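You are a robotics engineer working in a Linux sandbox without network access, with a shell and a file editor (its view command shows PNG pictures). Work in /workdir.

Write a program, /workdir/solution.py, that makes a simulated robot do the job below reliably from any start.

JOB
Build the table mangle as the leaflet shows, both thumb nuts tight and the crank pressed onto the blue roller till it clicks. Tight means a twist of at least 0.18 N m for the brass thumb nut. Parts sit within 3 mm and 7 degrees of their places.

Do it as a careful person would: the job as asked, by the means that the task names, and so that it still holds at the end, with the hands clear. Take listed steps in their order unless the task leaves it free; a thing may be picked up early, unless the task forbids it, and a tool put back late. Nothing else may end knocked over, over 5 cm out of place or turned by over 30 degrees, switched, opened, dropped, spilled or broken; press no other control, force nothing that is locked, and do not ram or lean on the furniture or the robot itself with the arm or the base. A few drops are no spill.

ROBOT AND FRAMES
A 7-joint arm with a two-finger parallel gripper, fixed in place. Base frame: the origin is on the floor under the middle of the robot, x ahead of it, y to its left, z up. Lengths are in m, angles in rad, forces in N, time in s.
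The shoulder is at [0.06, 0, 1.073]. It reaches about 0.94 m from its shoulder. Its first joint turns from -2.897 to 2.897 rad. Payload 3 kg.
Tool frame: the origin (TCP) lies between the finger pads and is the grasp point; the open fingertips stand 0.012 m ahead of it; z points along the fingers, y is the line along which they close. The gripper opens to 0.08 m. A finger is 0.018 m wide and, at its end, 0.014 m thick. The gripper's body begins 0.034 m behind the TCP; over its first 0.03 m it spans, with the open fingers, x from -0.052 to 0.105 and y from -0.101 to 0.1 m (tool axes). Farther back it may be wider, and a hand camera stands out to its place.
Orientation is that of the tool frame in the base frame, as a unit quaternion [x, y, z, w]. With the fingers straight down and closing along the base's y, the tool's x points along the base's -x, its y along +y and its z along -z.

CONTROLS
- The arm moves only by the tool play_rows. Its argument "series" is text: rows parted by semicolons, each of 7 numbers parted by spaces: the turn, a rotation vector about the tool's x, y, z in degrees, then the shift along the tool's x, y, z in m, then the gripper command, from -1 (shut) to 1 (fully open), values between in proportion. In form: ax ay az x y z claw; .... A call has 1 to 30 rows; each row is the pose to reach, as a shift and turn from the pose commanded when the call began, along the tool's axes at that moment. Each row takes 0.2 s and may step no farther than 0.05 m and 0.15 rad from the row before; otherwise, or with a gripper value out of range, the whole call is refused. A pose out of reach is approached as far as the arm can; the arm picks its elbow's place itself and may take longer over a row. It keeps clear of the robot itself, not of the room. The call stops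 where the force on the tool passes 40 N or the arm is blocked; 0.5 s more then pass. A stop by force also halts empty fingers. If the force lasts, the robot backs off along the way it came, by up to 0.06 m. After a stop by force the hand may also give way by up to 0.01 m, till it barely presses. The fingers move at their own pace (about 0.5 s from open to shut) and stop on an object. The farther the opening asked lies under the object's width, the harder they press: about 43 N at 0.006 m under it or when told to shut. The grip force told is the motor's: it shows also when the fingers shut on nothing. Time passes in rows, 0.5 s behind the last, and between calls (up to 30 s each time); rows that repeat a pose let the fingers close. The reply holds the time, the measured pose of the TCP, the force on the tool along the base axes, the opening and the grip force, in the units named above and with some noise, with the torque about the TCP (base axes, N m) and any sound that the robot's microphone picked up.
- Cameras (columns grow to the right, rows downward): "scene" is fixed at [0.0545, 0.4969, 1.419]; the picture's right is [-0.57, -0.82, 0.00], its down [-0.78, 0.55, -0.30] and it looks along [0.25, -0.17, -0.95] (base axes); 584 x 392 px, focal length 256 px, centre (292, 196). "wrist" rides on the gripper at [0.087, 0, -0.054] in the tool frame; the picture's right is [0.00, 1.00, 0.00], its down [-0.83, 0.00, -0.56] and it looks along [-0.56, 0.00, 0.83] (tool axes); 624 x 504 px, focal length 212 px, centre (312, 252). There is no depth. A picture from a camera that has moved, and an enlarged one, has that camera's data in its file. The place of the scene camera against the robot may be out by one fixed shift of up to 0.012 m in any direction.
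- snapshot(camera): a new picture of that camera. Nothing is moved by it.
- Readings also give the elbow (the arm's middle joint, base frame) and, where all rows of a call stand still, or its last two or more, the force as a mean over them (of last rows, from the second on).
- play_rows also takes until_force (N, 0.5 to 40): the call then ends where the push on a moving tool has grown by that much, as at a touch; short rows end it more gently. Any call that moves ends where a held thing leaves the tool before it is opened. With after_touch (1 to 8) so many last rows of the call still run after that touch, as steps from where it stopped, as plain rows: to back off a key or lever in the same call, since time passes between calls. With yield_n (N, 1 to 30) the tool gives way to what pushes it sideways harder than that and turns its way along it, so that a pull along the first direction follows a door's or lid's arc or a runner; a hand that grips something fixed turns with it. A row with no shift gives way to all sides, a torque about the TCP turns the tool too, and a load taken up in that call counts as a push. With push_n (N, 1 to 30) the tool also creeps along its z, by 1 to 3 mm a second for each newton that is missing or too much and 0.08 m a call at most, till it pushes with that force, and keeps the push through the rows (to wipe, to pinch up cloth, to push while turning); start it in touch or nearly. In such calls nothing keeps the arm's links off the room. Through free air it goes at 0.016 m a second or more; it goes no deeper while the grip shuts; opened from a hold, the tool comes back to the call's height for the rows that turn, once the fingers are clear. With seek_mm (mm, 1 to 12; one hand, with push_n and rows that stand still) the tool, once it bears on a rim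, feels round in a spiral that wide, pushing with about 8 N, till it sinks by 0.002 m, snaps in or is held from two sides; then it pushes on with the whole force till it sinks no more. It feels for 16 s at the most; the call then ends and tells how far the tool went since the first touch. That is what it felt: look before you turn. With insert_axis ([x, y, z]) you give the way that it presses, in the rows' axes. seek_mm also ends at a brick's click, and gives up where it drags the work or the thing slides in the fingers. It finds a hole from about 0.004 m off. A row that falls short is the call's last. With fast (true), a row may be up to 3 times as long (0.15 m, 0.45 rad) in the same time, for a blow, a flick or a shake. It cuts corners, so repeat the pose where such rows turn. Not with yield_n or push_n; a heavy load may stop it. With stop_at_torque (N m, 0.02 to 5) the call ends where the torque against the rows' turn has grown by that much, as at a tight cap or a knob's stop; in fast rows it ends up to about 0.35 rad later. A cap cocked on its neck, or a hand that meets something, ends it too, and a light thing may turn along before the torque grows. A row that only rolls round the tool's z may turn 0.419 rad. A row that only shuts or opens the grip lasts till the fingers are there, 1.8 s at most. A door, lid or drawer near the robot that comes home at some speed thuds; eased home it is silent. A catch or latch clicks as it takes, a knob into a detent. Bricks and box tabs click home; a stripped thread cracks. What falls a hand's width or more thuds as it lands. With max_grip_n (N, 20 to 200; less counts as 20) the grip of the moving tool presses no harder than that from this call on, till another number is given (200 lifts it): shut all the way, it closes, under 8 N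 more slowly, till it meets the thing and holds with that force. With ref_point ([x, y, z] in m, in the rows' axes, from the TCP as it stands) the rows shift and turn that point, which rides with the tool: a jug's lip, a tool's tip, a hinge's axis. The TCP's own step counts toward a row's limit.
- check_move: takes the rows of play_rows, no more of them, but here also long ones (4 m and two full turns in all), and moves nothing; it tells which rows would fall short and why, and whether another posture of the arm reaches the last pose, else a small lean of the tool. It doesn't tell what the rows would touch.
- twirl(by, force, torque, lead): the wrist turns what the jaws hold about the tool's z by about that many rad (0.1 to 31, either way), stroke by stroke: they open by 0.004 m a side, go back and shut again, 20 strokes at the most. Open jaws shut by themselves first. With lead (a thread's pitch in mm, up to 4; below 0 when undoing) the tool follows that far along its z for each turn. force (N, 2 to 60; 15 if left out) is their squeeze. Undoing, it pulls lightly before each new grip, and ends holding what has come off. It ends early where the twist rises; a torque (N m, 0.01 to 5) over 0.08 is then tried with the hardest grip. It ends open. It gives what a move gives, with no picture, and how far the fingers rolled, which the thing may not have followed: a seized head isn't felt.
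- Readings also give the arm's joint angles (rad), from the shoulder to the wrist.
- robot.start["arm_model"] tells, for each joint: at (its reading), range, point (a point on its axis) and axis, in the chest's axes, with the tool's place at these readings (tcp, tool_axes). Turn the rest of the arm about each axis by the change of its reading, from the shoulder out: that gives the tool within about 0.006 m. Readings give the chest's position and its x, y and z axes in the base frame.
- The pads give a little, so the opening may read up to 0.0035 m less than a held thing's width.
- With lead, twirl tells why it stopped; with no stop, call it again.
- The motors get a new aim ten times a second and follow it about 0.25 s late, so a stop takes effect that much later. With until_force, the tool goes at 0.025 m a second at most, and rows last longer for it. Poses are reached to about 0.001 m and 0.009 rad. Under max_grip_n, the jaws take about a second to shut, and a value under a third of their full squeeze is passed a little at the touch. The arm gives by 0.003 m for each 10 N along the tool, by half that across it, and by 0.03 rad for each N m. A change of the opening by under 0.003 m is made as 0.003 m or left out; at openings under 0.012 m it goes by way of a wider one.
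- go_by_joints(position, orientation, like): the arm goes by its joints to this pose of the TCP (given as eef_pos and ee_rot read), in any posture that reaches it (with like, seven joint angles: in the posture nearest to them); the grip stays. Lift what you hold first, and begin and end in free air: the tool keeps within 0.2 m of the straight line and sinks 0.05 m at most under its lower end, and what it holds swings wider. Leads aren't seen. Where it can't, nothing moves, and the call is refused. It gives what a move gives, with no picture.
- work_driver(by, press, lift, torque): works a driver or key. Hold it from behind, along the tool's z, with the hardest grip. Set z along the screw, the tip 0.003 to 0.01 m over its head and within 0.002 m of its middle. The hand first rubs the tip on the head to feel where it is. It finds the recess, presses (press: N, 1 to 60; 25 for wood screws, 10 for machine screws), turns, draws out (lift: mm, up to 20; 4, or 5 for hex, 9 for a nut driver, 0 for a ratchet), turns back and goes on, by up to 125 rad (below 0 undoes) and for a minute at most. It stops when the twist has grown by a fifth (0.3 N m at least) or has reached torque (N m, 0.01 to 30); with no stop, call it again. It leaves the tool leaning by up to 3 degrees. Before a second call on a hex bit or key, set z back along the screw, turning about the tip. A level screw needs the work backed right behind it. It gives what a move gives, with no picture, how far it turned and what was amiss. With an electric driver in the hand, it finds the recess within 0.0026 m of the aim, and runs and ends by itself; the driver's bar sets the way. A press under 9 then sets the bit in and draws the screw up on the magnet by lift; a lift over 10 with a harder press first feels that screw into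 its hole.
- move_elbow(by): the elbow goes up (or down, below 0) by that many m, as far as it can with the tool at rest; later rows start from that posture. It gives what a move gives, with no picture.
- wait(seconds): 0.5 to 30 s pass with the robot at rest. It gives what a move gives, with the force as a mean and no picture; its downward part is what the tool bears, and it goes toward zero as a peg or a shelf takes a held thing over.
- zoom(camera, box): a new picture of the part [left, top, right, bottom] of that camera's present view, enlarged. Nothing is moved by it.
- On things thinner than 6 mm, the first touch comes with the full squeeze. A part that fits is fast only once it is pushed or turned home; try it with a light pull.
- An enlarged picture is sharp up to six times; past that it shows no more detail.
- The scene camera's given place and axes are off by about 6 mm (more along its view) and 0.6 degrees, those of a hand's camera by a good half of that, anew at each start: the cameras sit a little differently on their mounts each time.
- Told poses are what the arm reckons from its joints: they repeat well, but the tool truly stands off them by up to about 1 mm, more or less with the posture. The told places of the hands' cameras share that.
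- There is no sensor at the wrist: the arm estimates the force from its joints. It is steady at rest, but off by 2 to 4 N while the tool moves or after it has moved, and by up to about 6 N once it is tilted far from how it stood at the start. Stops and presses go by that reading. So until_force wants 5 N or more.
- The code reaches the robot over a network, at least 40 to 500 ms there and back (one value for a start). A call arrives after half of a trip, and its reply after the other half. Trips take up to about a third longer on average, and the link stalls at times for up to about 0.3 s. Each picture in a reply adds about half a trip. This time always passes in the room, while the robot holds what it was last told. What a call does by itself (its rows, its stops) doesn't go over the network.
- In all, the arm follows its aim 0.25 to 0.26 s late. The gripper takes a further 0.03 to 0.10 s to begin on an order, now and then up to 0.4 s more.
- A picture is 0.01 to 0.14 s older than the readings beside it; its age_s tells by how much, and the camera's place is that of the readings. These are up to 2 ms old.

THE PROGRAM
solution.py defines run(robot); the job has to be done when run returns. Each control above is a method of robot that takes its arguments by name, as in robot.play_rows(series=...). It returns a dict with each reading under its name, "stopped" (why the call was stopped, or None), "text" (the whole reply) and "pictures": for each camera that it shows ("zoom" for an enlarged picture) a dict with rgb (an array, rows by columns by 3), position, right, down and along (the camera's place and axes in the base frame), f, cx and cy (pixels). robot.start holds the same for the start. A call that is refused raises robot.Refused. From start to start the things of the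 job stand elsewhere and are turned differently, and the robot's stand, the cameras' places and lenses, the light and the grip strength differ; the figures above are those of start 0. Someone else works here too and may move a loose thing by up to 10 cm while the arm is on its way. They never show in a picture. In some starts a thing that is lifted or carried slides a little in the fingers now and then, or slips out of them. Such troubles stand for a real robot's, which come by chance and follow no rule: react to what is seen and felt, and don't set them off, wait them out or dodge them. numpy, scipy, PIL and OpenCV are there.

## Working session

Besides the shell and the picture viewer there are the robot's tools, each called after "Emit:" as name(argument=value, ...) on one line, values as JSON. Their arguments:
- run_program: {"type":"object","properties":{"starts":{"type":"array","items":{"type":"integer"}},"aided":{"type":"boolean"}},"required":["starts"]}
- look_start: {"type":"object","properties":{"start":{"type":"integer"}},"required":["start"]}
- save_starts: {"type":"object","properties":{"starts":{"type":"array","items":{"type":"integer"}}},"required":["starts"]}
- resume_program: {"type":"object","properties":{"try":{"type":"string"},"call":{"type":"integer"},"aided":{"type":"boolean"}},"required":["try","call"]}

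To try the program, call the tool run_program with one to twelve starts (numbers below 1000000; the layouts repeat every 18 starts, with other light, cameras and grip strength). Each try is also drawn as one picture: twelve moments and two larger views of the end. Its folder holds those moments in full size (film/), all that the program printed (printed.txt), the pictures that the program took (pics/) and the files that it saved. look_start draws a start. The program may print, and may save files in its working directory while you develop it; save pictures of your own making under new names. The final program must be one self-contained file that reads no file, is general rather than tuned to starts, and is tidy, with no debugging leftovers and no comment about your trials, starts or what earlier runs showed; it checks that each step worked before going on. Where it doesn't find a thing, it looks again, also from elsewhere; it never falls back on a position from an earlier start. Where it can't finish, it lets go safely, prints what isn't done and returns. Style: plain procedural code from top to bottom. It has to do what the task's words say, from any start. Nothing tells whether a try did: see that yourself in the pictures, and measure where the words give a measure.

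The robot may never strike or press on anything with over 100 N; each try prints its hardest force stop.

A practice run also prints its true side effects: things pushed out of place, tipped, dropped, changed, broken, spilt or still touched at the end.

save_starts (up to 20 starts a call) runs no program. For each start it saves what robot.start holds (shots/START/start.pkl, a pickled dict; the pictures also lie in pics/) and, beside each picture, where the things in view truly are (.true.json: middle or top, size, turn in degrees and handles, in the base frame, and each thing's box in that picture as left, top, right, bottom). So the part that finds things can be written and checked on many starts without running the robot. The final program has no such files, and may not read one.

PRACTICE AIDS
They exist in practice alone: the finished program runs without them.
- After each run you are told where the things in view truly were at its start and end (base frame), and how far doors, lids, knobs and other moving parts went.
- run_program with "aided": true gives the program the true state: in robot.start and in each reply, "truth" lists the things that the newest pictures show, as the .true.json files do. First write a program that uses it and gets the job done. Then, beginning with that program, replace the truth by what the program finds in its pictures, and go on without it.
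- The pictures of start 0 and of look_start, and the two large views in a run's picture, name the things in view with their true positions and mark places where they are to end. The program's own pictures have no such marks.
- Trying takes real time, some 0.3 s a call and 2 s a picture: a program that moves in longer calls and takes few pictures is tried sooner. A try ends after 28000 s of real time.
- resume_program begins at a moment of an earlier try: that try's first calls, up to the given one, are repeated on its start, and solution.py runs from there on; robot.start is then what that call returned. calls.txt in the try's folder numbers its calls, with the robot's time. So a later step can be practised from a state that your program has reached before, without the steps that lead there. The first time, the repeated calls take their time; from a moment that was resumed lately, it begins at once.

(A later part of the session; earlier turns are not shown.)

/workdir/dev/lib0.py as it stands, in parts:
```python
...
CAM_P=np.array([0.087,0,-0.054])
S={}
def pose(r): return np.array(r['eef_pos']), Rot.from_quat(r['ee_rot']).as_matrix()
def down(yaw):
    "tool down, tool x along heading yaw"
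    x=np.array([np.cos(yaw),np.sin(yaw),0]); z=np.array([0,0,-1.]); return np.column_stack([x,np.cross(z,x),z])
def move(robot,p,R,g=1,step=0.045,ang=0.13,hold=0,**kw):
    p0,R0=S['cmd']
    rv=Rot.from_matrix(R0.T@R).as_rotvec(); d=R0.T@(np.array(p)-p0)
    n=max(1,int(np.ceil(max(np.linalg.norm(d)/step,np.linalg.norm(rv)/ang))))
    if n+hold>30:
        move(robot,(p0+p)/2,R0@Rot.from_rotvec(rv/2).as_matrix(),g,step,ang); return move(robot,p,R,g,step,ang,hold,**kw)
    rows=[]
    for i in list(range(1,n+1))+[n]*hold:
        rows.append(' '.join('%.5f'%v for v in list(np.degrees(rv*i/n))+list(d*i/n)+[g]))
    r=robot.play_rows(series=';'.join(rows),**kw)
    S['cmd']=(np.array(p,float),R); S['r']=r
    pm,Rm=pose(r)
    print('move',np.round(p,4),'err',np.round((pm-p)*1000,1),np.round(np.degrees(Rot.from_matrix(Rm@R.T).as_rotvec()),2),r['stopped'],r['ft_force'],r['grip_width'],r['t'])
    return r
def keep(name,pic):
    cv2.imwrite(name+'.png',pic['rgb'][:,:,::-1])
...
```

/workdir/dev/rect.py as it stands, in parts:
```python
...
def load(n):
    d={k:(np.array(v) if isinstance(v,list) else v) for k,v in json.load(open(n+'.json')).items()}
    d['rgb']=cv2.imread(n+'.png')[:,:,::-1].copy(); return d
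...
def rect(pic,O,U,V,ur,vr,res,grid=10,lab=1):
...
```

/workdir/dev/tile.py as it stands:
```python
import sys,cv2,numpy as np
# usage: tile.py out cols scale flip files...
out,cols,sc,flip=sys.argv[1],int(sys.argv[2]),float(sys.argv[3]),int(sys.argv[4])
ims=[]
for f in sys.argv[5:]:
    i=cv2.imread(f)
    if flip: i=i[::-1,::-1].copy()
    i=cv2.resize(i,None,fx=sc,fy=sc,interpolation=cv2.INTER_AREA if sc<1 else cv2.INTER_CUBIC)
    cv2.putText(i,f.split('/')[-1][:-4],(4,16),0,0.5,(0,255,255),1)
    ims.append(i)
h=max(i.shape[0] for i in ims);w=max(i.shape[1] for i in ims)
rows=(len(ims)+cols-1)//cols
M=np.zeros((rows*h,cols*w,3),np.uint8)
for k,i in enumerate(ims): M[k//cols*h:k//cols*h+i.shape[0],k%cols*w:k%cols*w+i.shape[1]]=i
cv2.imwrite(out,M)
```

View /workdir/dev/t.png

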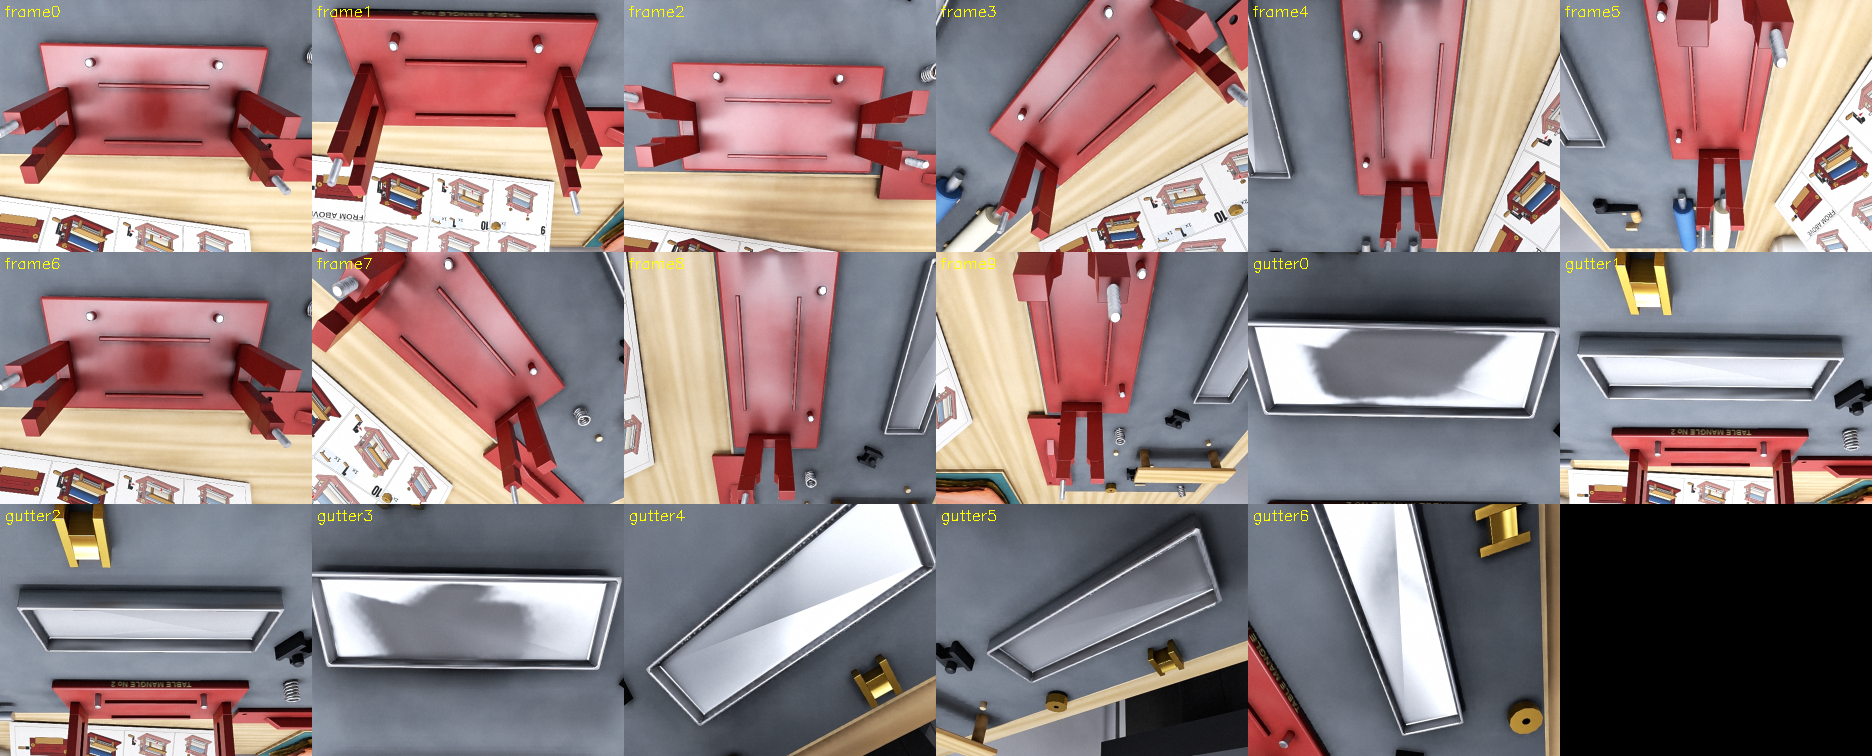

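```bash
cd /workdir
python3 - <<'E'
s=open('/workdir/dev/lib0.py').read()
i=s.index("    print('move'"); j=s.index("    return r\ndef keep")
s=s[:i]+"""    if r['stopped'] or np.linalg.norm(pm-p)>0.003 or Rot.from_matrix(Rm@R.T).magnitude()>0.03:
        print('OFF',p,r['text']); S['cmd']=(pm,Rm); raise RuntimeError('off')
"""+s[j:]
s+='''
def rows_to(p,R,g=1):
    p0,R0=S['cmd']
    rv=Rot.from_matrix(R0.T@R).as_rotvec(); d=R0.T@(np.array(p)-p0)
    return ' '.join('%.5f'%v for v in list(np.degrees(rv))+list(d)+[g])
def view_pose(P,yaw,tilt,dist):
    R=down(yaw)@Rot.from_euler('y',tilt,degrees=True).as_matrix()
    look=R@np.array([-np.sin(np.radians(14)),0,np.cos(np.radians(14))])
    return np.array(P)-look*dist-R@CAM_P,R
'''
open('/workdir/dev/lib0.py','w').write(s)
E
cat dev/lib0.py > solution.py; cat >> solution.py <<'E'
def run(robot):
    S['cmd']=pose(robot.start); pi=np.pi
    move(robot,np.array([0.5,-0.1,1.1]),down(pi))
    move(robot,np.array([0.49,0,0.98]),down(pi))
    P=[0.49,0.002,0.737]
    for y,t,d in [(pi,0,.19),(pi,-40,.23),(pi*.6,-35,.23),(pi*.6,10,.19)]:
        p,R=view_pose(P,y,t,d)
        print(robot.check_move(series=rows_to(p,R))['text'])
        try: r=move(robot,p,R); print(r['joint angles'],r['t'])
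        except RuntimeError: pass
E
```

```text
(no output)
```

Emit:
run_program(starts=[7])

```text
start 7: the program ran to its end; ended at 13 s after 10 calls; force stops 0; side effects: none; picture: runs/007_start7/film.png
truly, at the start (base frame, m): table mangle frame middle [0.663, -0.001, 0.808], turned -91.0 degrees; mangle gutter middle [0.49, 0.002, 0.737], turned -91.0 degrees; plain roller middle [0.68, -0.316, 0.748], turned -179.0 degrees; drive roller middle [0.605, -0.326, 0.748], turned 177.0 degrees; brass bearing middle [0.489, 0.314, 0.736], turned -149.0 degrees; black bearing middle [0.573, 0.304, 0.741], turned -174.0 degrees; coil spring middle [0.613, 0.17, 0.741], turned -91.0 degrees; brass bearing middle [0.416, -0.032, 0.736], turned 89.0 degrees; black bearing middle [0.527, 0.134, 0.741], turned 66.0 degrees; coil spring middle [0.446, 0.379, 0.741], turned -155.0 degrees; mangle top bar middle [0.731, 0.244, 0.742], turned -91.0 degrees; feed shelf middle [0.496, 0.232, 0.757], turned 179.0 degrees; brass thumb nut middle [0.614, 0.367, 0.737], turned 87.0 degrees; brass thumb nut middle [0.415, 0.105, 0.737], turned -57.0 degrees; black roller crank middle [0.477, -0.264, 0.739], turned -3.0 degrees; grey work board middle [0.559, -0.029, 0.732], turned -91.0 degrees
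truly, at the end (base frame, m): table mangle frame middle [0.663, -0.001, 0.808], turned -91.0 degrees; mangle gutter middle [0.49, 0.002, 0.737], turned -91.0 degrees; plain roller middle [0.68, -0.316, 0.748], turned -179.0 degrees; drive roller middle [0.605, -0.326, 0.748], turned 177.0 degrees; brass bearing middle [0.489, 0.314, 0.736], turned -149.0 degrees; black bearing middle [0.573, 0.304, 0.741], turned -174.0 degrees; coil spring middle [0.613, 0.17, 0.741], turned -91.0 degrees; brass bearing middle [0.416, -0.032, 0.736], turned 89.0 degrees; black bearing middle [0.527, 0.134, 0.741], turned 66.0 degrees; coil spring middle [0.446, 0.379, 0.741], turned -155.0 degrees; mangle top bar middle [0.731, 0.244, 0.742], turned -91.0 degrees; feed shelf middle [0.496, 0.232, 0.757], turned 179.0 degrees; brass thumb nut middle [0.614, 0.367, 0.737], turned 87.0 degrees; brass thumb nut middle [0.415, 0.105, 0.737], turned -57.0 degrees; black roller crank middle [0.477, -0.264, 0.739], turned -3.0 degrees; grey work board middle [0.559, -0.029, 0.732], turned -91.0 degrees
every row is in reach
[-0.393, 0.161, 0.382, 2.494, -0.126, 0.503, 0.094] 4.9
every row is in reach
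[-2.145, 0.665, 1.71, 2.946, -2.482, 0.454, 1.824] 8.6
would fall short: row 1 (row 1: the arm would meet the robot's body; short by 0.093 m and 1.257 rad; another posture of the arm reaches the last pose)
OFF [0.46795354 0.06985203 0.89356052] t: 9.6
eef_pos: [0.4049, 0.0019, 0.8859]
ee_rot: [0.002, 0.939, 0.0, 0.343]
ft_force: [-0.8, -0.6, 0.5]
ft_torque: [0.09, -0.03, 0.02]
grip_width: 0.08
finger_force: 0.0
joint angles: [-2.142, 0.66, 1.71, 2.944, -2.473, 0.449, 1.82]
elbow: [0.0292, -0.1991, 1.33]
out of reach, approached as far as the arm can: row 1 (row 1: the arm would meet the robot's body; short by 0.009 m and 0.122 rad)
joints allow a turn about the tool's z of: [0.0, -6.283]
chest position: [-0.0002, -0.0001, 1.073]
chest axes: [[1.0, 0.0, 0.0], [0.0, 1.0, 0.0], [0.0, 0.0, 1.0]]
every row is in reach
[-1.548, 0.675, 1.29, 2.449, -0.775, 0.761, 1.604] 12.9
```

```bash
cd /workdir
cat > dev/a2.py <<'E'
from rect import *
D='../runs/006_start7/'
a=np.radians(-91); X=np.array([np.cos(a),np.sin(a),0]); Y=np.array([-np.sin(a),np.cos(a),0]); Z=np.array([0,0,1.]); O=np.array([.663,-.001,.729])
i1=rect(load(D+'frame2'),O+Z*.012,X,Y,(-130,130),(-70,70),4.5,10,2)
i2=rect(load(D+'frame5_0'),O+X*.096,Y,Z,(-40,60),(0,170),3.706,10,1)
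i3=rect(load(D+'frame5'),O+X*.096,Y,Z,(-40,60),(0,170),3.706,10,1)
h=min(i1.shape[0],i2.shape[0])
cv2.imwrite('t.png',np.hstack([i1[:h],i2[:h],i3[:h]]))
E
cd dev; python3 a2.py; cd ..; D=runs/006_start7;python3 dev/tile.py dev/t2.png 3 1 0 $D/frame{5_0,9_2,3_0,1_0,2_0,7_2}.png
```

```text
(no output)
```

View /workdir/dev/t.png

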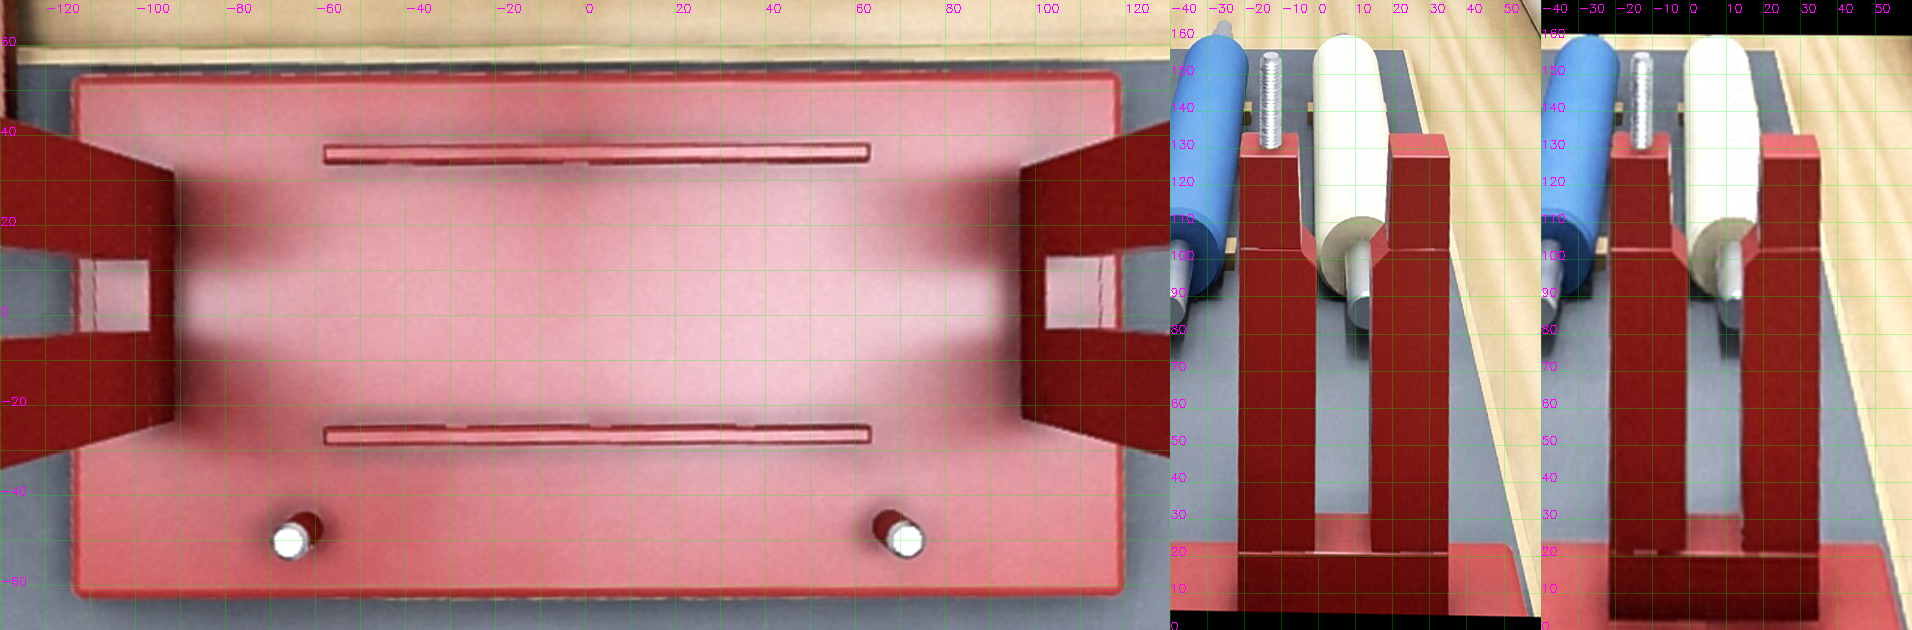

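View /workdir/dev/t2.png

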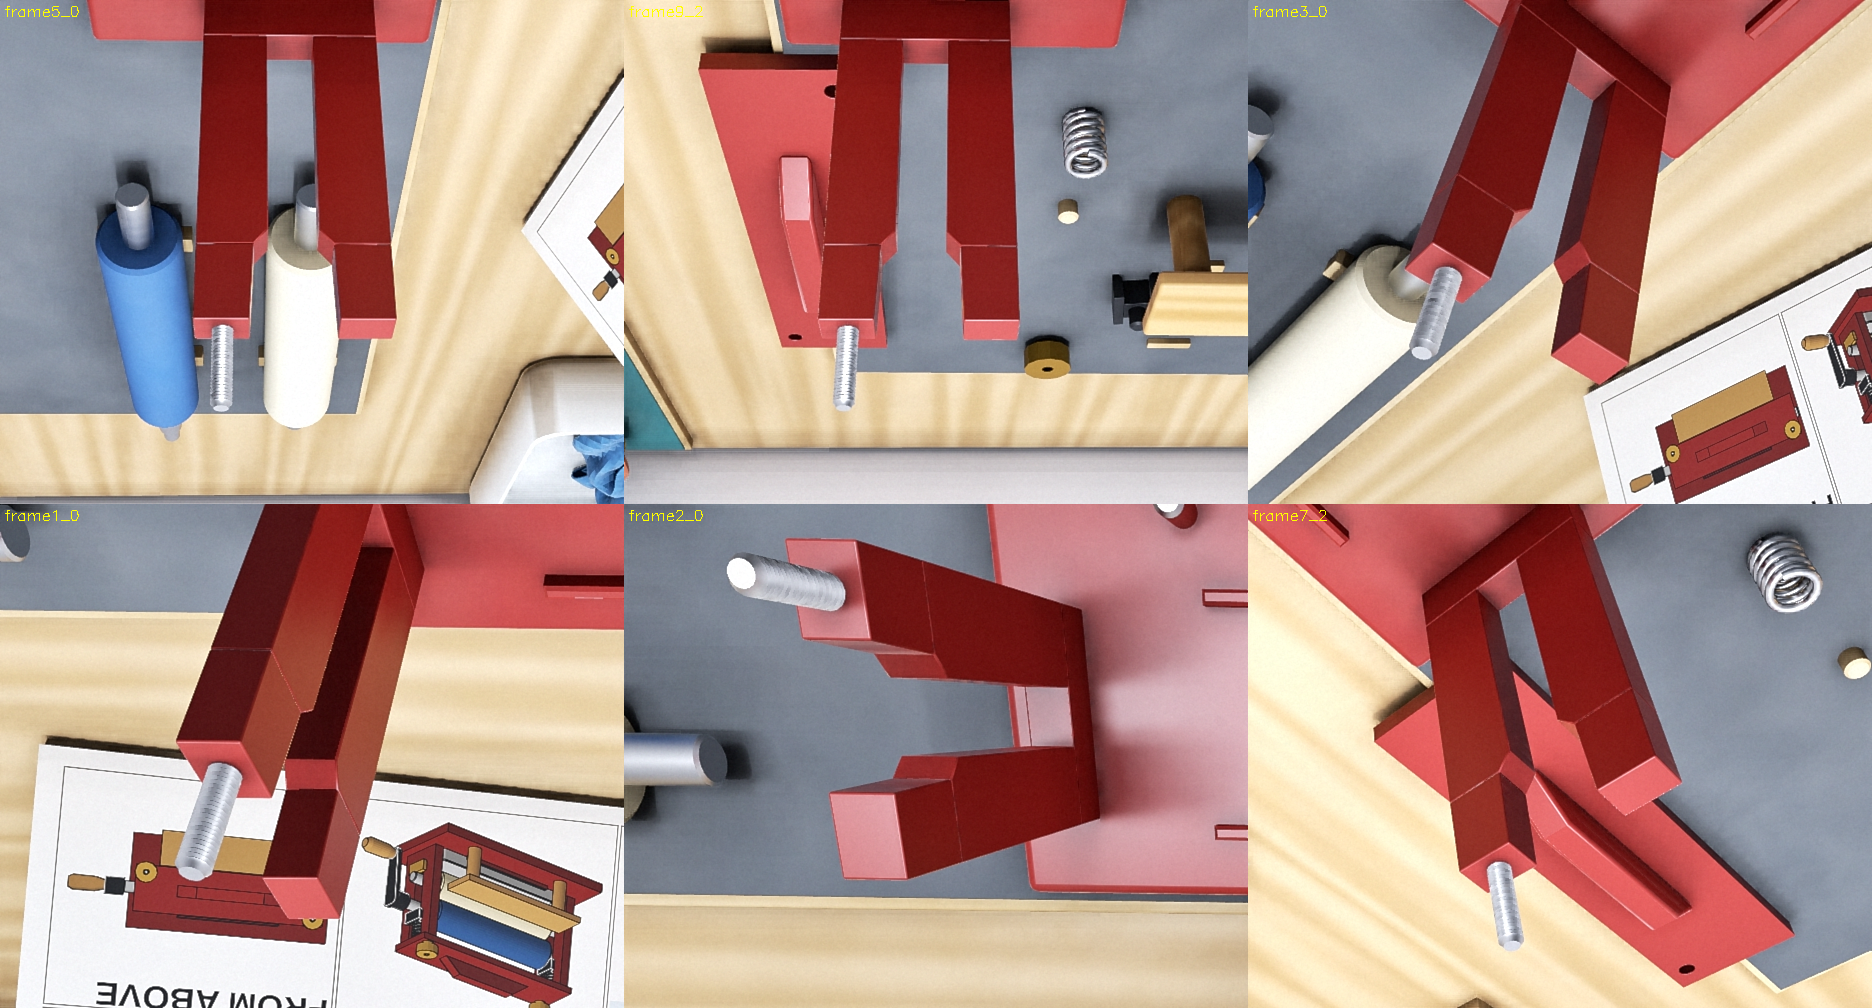

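```bash
cd /workdir; mkdir -p src; cat > src/10_geom.py <<'E'

# ---------------------------------------------------------------- poses

X, Y, Z = np.eye(3)
MM = 0.001


def unit(v):
    return v / (np.linalg.norm(v, axis=-1, keepdims=True) + 1e-12)


def pose(p=(0, 0, 0), R=np.eye(3)):
    T = np.eye(4)
    T[:3, :3], T[:3, 3] = R, p
    return T


def shift(x=0, y=0, z=0):
    """A translation given in millimetres."""
    return pose(np.array([x, y, z]) * MM)


def turn(axis, degrees):
    return pose(R=Rotation.from_rotvec(unit(np.asarray(axis, float)) * np.radians(degrees)).as_matrix())


def inv(T):
    return pose(-T[:3, :3].T @ T[:3, 3], T[:3, :3].T)


def apply(T, points):
    return np.asarray(points) @ T[:3, :3].T + T[:3, 3]


def rotvec(R):
    return Rotation.from_matrix(R[:3, :3]).as_rotvec()


def nudge(T, d):
    """T shifted by d[:3] and turned about its own origin by d[3:], both along the base axes."""
    return pose(T[:3, 3] + d[:3], Rotation.from_rotvec(d[3:]).as_matrix() @ T[:3, :3])


def gap(A, B):
    """The nudge that takes B to A."""
    return np.r_[A[:3, 3] - B[:3, 3], rotvec(A[:3, :3] @ B[:3, :3].T)]


def distance(A, B):
    """How far two poses lie apart, in millimetres and degrees."""
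    d = gap(A, B)
    return np.linalg.norm(d[:3]) / MM, np.degrees(np.linalg.norm(d[3:]))


def raised(T, mm):
    return shift(z=mm) @ T


def tilt_of(v):
    """Degrees between a direction and straight up."""
    return np.degrees(np.arccos(np.clip(unit(v)[2], -1, 1)))


# ---------------------------------------------------------------- shapes: unions of convex solids, given in millimetres

def box(xs, ys, zs):
    return np.array([(x, y, z) for x in xs for y in ys for z in zs], float)


def prism(axis, span, outline):
    """An outline in the two other coordinates, drawn out along an axis."""
    return np.array([np.insert(np.array(p, float), axis, s) for s in span for p in outline])


def lathe(axis, centre, profile, sides=36, phase=0.0):
    """A profile of (place along the axis, radius) turned about an axis through centre."""
    a = phase + np.arange(sides) * 2 * np.pi / sides
    ring = np.c_[np.cos(a), np.sin(a)]
    return np.vstack([np.insert(centre + r * ring, axis, s, axis=1) for s, r in profile])


def both(solid, mirror):
    return [solid, solid * mirror]


def hull_of(points):
    """The planes of a convex solid, and its edges with the normals on their two sides."""
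    hull = ConvexHull(points)
    eq = hull.equations
    planes = eq[np.unique(np.round(eq / [1, 1, 1, MM], 3) + 0.0, axis=0, return_index=True)[1]]
    edges = []
    for i, corners in enumerate(hull.simplices):
        for k, j in enumerate(hull.neighbors[i]):
            if j > i and eq[i, :3] @ eq[j, :3] < 0.9999:
                edges.append((*points[np.delete(corners, k)], eq[i, :3], eq[j, :3]))
    return planes, edges


def depth_in(shape, points):
    """Per point, how deep it lies in the shape; below zero it lies outside."""
    planes = shape["planes"]
    return -np.maximum.reduceat(points @ planes[:, :3].T + planes[:, 3], shape["first"], axis=1).min(1)


def make_shape(solids, step, holes=()):
    """Solids and hole rims (centre, normal, radius) as planes, and as points sampled along the edges."""
    solids = [s * MM for s in solids]
    hulls = [hull_of(s) for s in solids]
    shape = {"solids": solids, "corners": np.vstack(solids), "planes": np.vstack([h[0] for h in hulls]),
             "first": np.cumsum([0] + [len(h[0]) for h in hulls[:-1]])}
    rows, owed = [], 0.5
    for a, b, n1, n2 in [e for h in hulls for e in h[1]]:
        owed += np.linalg.norm(b - a) / (step * MM)
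        count = int(owed)
        owed -= count
        rows += [np.r_[a + (b - a) * (k + 0.5) / count, unit(b - a), n1, n2] for k in range(count)]
    p, along, n1, n2 = np.array(rows).reshape(-1, 4, 3).transpose(1, 0, 2)
    cos = (n1 * n2).sum(1, keepdims=True)
    out1, out2 = unit(n1 - cos * n2), unit(n2 - cos * n1)
    beyond1, beyond2, outside = (depth_in(shape, p + 0.3 * MM * d) > 0
                                 for d in (out1 - 0.1 * n2, out2 - 0.1 * n1, unit(n1 + n2)))
    real = (~beyond1 & ~beyond2 & ~outside) | (outside & (beyond1 ^ beyond2))
    rows = np.array(rows)[real]
    sharp = (cos[:, 0] < 0.85)[real]
    for centre, normal, radius in holes:
        u = unit(np.cross(normal, [0.3, 0.5, 0.8]))
        a = np.linspace(0, 2 * np.pi, max(12, int(2 * np.pi * radius / step)), endpoint=False)[:, None]
        spoke = np.cos(a) * u + np.sin(a) * np.cross(normal, u)
        face = np.tile(normal, (len(a), 2))
        rows = np.vstack([rows, np.hstack([(centre + radius * spoke) * MM, np.cross(normal, spoke), face])])
        sharp = np.r_[sharp, np.ones(len(a), bool)]
    shape.update(p=rows[:, :3], along=rows[:, 3:6], n1=rows[:, 6:9], n2=rows[:, 9:], sharp=sharp)
    return shape


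def hidden_by(shape, points, eye, grow=-0.05 * MM):
    """Per point, whether the shape stands between it and the eye (all in the shape's frame)."""
    planes = shape["planes"]
    start = points @ planes[:, :3].T + (planes[:, 3] - grow)
    rate = (planes[:, :3] @ eye + planes[:, 3] - grow) - start
    t = -start / np.where(np.abs(rate) < 1e-12, 1e-12, rate)
    enter = np.maximum.reduceat(np.where(rate < 0, t, 0), shape["first"], axis=1)
    leave = np.minimum.reduceat(np.where(rate >= 0, t, 1), shape["first"], axis=1)
    return (np.maximum(enter, 0) < np.minimum(leave, 1)).any(1)


def seen_edges(shape, T, eye, screens=()):
    """Which edge points show from the eye; screens are other (shape, pose) that may stand in the way."""
    local = apply(inv(T), eye)
    ray = local - shape["p"]
    front1, front2 = (ray * shape["n1"]).sum(1) > 0, (ray * shape["n2"]).sum(1) > 0
    index = np.flatnonzero(np.where(shape["sharp"], front1 | front2, front1 ^ front2))
    index = index[~hidden_by(shape, shape["p"][index], local)]
    for other, place in screens:
        back = inv(place)
        index = index[~hidden_by(other, apply(back @ T, shape["p"][index]), apply(back, eye), 0.3 * MM)]
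    return index
E
cat > src/00_head.py <<'E'
"""Builds the table mangle step by step, as its leaflet shows."""

import cv2
import numpy as np
from scipy.spatial import ConvexHull
from scipy.spatial.transform import Rotation
E
cat > dev/meas.py <<'E'
import sys,json,glob
exec(open('/workdir/src/00_head.py').read()); exec(open('/workdir/src/10_geom.py').read())
np.set_printoptions(precision=2,suppress=True,linewidth=170)
def load(n):
    d={k:(np.array(v) if isinstance(v,list) else v) for k,v in json.load(open(n+'.json')).items()}
    d['rgb']=cv2.imread(n+'.png')[:,:,::-1].copy()
    d['told']=pose(d['position'],Rotation.from_matrix(np.c_[d['right'],d['down'],d['along']]).as_matrix())
    d['img']=cv2.GaussianBlur(np.log(d['rgb'].astype(np.float32)+25),(0,0),0.8); d['name']=n.split('/')[-1]
    return d
def sample(img,uv):
    uv=(uv-0.5).astype(np.float32)
    return cv2.remap(img,uv[...,0],uv[...,1],cv2.INTER_LINEAR,borderMode=cv2.BORDER_REPLICATE)
def offsets(img,uv,nrm,reach):
    s=np.arange(-reach-2,reach+3); tan=np.c_[-nrm[:,1],nrm[:,0]]
    line=uv[:,None]+s[None,:,None]*nrm[:,None]
    prof=sum(sample(img,line+k*tan[:,None]) for k in(-2,0,2))/3
    g=np.linalg.norm(prof[:,2:]-prof[:,:-2],axis=2)/2
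    a,b,c=g[:,:-2],g[:,1:-1],g[:,2:]; s=s[2:-2]
    sc=((b>=a)&(b>c))*np.minimum(b,0.15)*np.exp(-0.5*(s/(0.6*reach))**2)
    k=sc.argmax(1); i=np.arange(len(k)); a,b,c=a[i,k],b[i,k],c[i,k]
    return s[k]+np.clip(0.5*(a-c)/np.minimum(a-2*b+c,-1e-6),-.5,.5), b*(sc[i,k]>0)
def observe(shape,T,v,C,reach_mm,screens=()):
    idx=seen_edges(shape,T,C[:3,3],screens)
    P=apply(T,shape['p'][idx]); Q=apply(inv(C),P); t=shape['along'][idx]@T[:3,:3].T@C[:3,:3]
    uv=Q[:,:2]/Q[:,2:]*v['f']+[v['cx'],v['cy']]
    h,w=v['img'].shape[:2]; ok=(Q[:,2]>.02)&(uv[:,0]>5)&(uv[:,1]>5)&(uv[:,0]<w-5)&(uv[:,1]<h-5)
    idx,P,Q,t,uv=idx[ok],P[ok],Q[ok],t[ok],uv[ok]
    if len(idx)<3: return None
    d=unit(t[:,:2]-Q[:,:2]/Q[:,2:]*t[:,2:]); n=np.c_[-d[:,1],d[:,0]]
    reach=int(max(3,reach_mm*MM*v['f']/np.median(Q[:,2])))
    off,g=offsets(v['img'],uv,n,reach)
    G=np.c_[n,-(n*Q[:,:2]).sum(1)/Q[:,2]]*(v['f']/Q[:,2:])   # d px / d cam point
    return dict(idx=idx,P=P,Q=Q,uv=uv,n=n,off=off,g=g,G=G,Gw=G@C[:3,:3].T,reach=reach)
def bundle(shape,T,views,M,reaches,mount=True,st_sig=(0.4e-3,np.radians(.06)),groups=None,prior=(1,1,1,1,1,1),ST=None,screens=None):
    keys=[tuple(np.round(v['position'],2)) for v in views]; st=[]; sid=[]
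    for v in views:
        for i,u in enumerate(st):
            if distance(u,v['told'])[0]<1 and distance(u,v['told'])[1]<.3: sid.append(i);break
        else: st.append(v['told']); sid.append(len(st)-1)
    D=np.zeros((len(st),6)) if ST is None else ST
    ng=0 if groups is None else groups.shape[2]; n=12+6*len(st)+ng; T0=T
    for it,rm in enumerate(reaches):
        H=np.zeros((n,n)); b=np.zeros(n); obs=[]
        for v,s in zip(views,sid):
            C=nudge(v['told'],D[s])@M
            o=observe(shape,T,v,C,rm,screens(v,C) if screens else ()); obs.append(o)
            if o is None: continue
            o['C']=C
            J=np.zeros((len(o['idx']),n))
            J[:,:3]=o['Gw']; J[:,3:6]=np.cross(o['P']-T[:3,3],o['Gw'])
            J[:,6:9]=-o['G']; J[:,9:12]=-np.cross(o['Q'],o['G'])
            J[:,12+6*s:15+6*s]=-o['Gw']; J[:,15+6*s:18+6*s]=-np.cross(o['P']-C[:3,3],o['Gw'])
            if ng: J[:,-ng:]=np.einsum('ij,ijk->ik',o['Gw']@T[:3,:3],groups[o['idx']])
            w=np.clip(o['g']/0.05,0,1)*(o['g']>0.012)/(1+(o['off']/(0.4*o['reach']))**2)/2**2
            H+=J.T@(J*w[:,None]); b+=J.T@(w*o['off'])
        sig=np.r_[prior,[4e-3]*3+[np.radians(.5)]*3 if mount else [1e-7]*6,np.tile([st_sig[0]]*3+[st_sig[1]]*3,len(st))]
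        e=np.r_[gap(T,T0),gap(M,np.eye(4)) if mount else np.zeros(6),D.ravel()]
        if ng: sig=np.r_[sig,[2e-3 if it==len(reaches)-1 else 1e-8]*ng]; e=np.r_[e,np.zeros(ng)]
        d=np.linalg.solve(H+np.diag(sig**-2.),b-e/sig**2)
        if not(ng and it==len(reaches)-1):
            T=nudge(T,d[:6]); M=M@nudge(np.eye(4),d[6:12]); D=D+d[12:12+6*len(st)].reshape(-1,6)
    cov=np.sqrt(np.diag(np.linalg.inv(H+np.diag(sig**-2.))))
    return dict(T=T,M=M,D=D,obs=obs,dg=d[-ng:]/MM if ng else None,sg=cov[-ng:]/MM if ng else None,cov=cov)
def draw(v,o):
    im=v['rgb'][:,:,::-1].copy()
    if o is not None:
        for uv,n,off,g in zip(o['uv'],o['n'],o['off'],o['g']):
            c=(0,255,0) if g>0.012 and abs(off)<1.5 else (0,0,255) if g<=0.012 else (255,0,255)
            cv2.circle(im,tuple(int(round(x*8)) for x in uv-.5),8,c,-1,cv2.LINE_AA,3)
    cv2.putText(im,v['name'],(4,16),0,.5,(0,255,255),1); return im
def sheet(ims,cols,sc=1,out='/workdir/dev/t.png'):
    ims=[cv2.resize(i,None,fx=sc,fy=sc,interpolation=cv2.INTER_AREA) for i in ims]
    while len(ims)%cols: ims.append(ims[0]*0)
    cv2.imwrite(out,np.vstack([np.hstack(ims[i:i+cols]) for i in range(0,len(ims),cols)]))
def dims_fit(build,dims,step,T,views,M,free,rounds=4,first=(4,3,2,1.5,1,1),fine=(1,.7,.7),**kw):
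    "build(dims)->(solids,holes); derivative of the sample points by re-solving on the perturbed solids"
    D=None
    for r in range(rounds):
        so,ho=build(dims); shape=make_shape(so,step,ho); groups=np.zeros((len(shape['p']),3,len(free)))
        V=np.vstack(so)*MM
        # each sample lies on a segment between two vertices
        seg=[]; k0=0
        for s in so:
            pts=s*MM
            for a,b,n1,n2 in hull_of(pts)[1]:
                seg.append((k0+np.abs(pts-a).sum(1).argmin(),k0+np.abs(pts-b).sum(1).argmin()))
            k0+=len(s)
        seg=np.array(seg); A,B=V[seg[:,0]],V[seg[:,1]]; L=B-A
        own=[];fr=[];dist=[]
        for p in shape['p']:
            t=np.clip(((p-A)*L).sum(1)/(L*L).sum(1),0,1); dd=np.linalg.norm(A+t[:,None]*L-p,axis=1); j=dd.argmin(); own.append(j);fr.append(t[j]);dist.append(dd[j])
        own=np.array(own);fr=np.array(fr)[:,None];hole=np.array(dist)>1e-6
        for g,k in enumerate(free):
            d2=dict(dims); d2[k]+=0.01; so2,ho2=build(d2); dV=(np.vstack(so2)*MM-V)/(0.01*MM)
            groups[:,:,g]=dV[seg[own,0]]*(1-fr)+dV[seg[own,1]]*fr
            for i in np.flatnonzero(hole):
                j=np.argmin([np.linalg.norm(shape['p'][i]/MM-h[0]) for h in ho]); sp=unit(shape['p'][i]/MM-ho[j][0])
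                groups[i,:,g]=((np.array(ho2[j][0])-ho[j][0])+(ho2[j][2]-ho[j][2])*sp)/0.01
        res=bundle(shape,T,views,M,first if r==0 else fine,groups=groups,ST=D,**kw); T,M,D=res['T'],res['M'],res['D']
        for k,d in zip(free,res['dg']): dims[k]+=d
    print(' '.join(f"{k}={dims[k]:.2f}({s:.2f})" for k,s in zip(free,res['sg'])))
    res['shape']=shape
    return res
E
cat > dev/m_frame.py <<'E'
exec(open('/workdir/dev/meas.py').read())
D='/workdir/runs/006_start7/'
views=[load(f[:-4]) for f in sorted(glob.glob(D+'frame*.png'))]
dims=dict(bx=118,by0=-68,by1=50,bz=12,xi=96,xo=108,yo=28,ys=7.2,yt=12,z0=30,z1=102,z2=107,z3=133,sy=20,sx=102,sr=3,sz=158,rx=61,ry0=29.5,ry1=33.5,rz=15,px=66,py=-52,pr=3.8,pz=28)
def build(d):
    globals().update(d)
    S=[box((-bx,bx),(by0,by1),(0,bz))]
    for s in (1,-1):
        S+=[box((s*xi,s*xo),(-yo,yo),(bz,z0))]
        S+=both(prism(0,(s*xi,s*xo),[(ys,z0),(yo,z0),(yo,z2),(yt,z2),(ys,z1)]),[1,-1,1])
        S+=both(box((s*xi,s*xo),(yt,yo),(z2,z3)),[1,-1,1])
        S+=[lathe(2,(s*sx,-s*sy),[(z3,sr),(sz-1,sr),(sz,sr-1)],24),box((-rx,rx),(s*ry0,s*ry1),(bz,rz)),lathe(2,(s*px,py),[(bz,pr),(pz-1,pr),(pz,pr-1)],24)]
    return S,[]
T=pose([.663,-.001,.729])@turn(Z,-91)@shift(0,9,0)
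so,ho=build(dims); sh=make_shape(so,3)
r=bundle(sh,T,views,np.eye(4),(10,8,6,5,4,3,3,2,2))
r=dims_fit(build,dims,2,r['T'],views,r['M'],[k for k in dims if k not in('yt_',)],rounds=5,first=(3,2,2))
print('T',r['T'][:3,3]*1000,np.degrees(rotvec(r['T'])),'M',r['M'][:3,3]*1000,np.degrees(rotvec(r['M'])),r['cov'][:12]*1000)
print(np.c_[r['D'][:,:3]*1000,np.degrees(r['D'][:,3:])])
np.save('/workdir/dev/M7.npy',r['M'])
sheet([draw(views[i],r['obs'][i]) for i in (0,3,6,10,16,29)],3)
E
time python3 dev/m_frame.py
```

```text
bx=116.88(0.61) by0=-67.59(0.35) by1=49.30(0.26) bz=10.79(0.21) xi=94.21(0.49) xo=105.82(0.55) yo=27.82(0.14) ys=7.53(0.04) yt=12.17(0.06) z0=29.03(0.25) z1=103.81(0.55) z2=109.38(0.59) z3=133.39(0.69) sy=19.98(0.10) sx=99.91(0.52) sr=2.97(0.02) sz=157.52(0.81) rx=60.14(0.32) ry0=29.38(0.15) ry1=33.05(0.17) rz=15.55(0.22) px=64.99(0.34) py=-51.95(0.27) pr=3.92(0.03) pz=28.74(0.28)
T [672.54  -0.56 730.69] [  0.03   0.01 -90.93] M [ 1.59  1.99 -1.54] [-0.65  0.19  0.16] [0.2  0.19 0.72 0.41 0.42 1.4  0.21 0.64 1.31 0.43 1.03 1.04]
[[ 0.2   0.14 -0.15 -0.    0.05  0.01]
 [ 0.    0.01  0.16 -0.02  0.03  0.01]
 [ 0.53  0.03 -0.23  0.01  0.09 -0.03]
 [-0.13  0.66 -0.16 -0.13 -0.05 -0.06]
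 [-0.11  0.23  0.45 -0.01  0.   -0.  ]
 [-0.09 -0.37  0.12  0.04 -0.02  0.04]
 [ 0.23 -0.   -0.18 -0.01  0.02  0.  ]
 [-0.29 -1.26 -0.31  0.2  -0.07  0.06]
 [-0.11 -0.    0.37 -0.05 -0.03 -0.02]
 [-0.24  0.56 -0.07 -0.05 -0.02 -0.01]]
real	0m6.210s
user	0m10.759s
sys	0m0.431s
```

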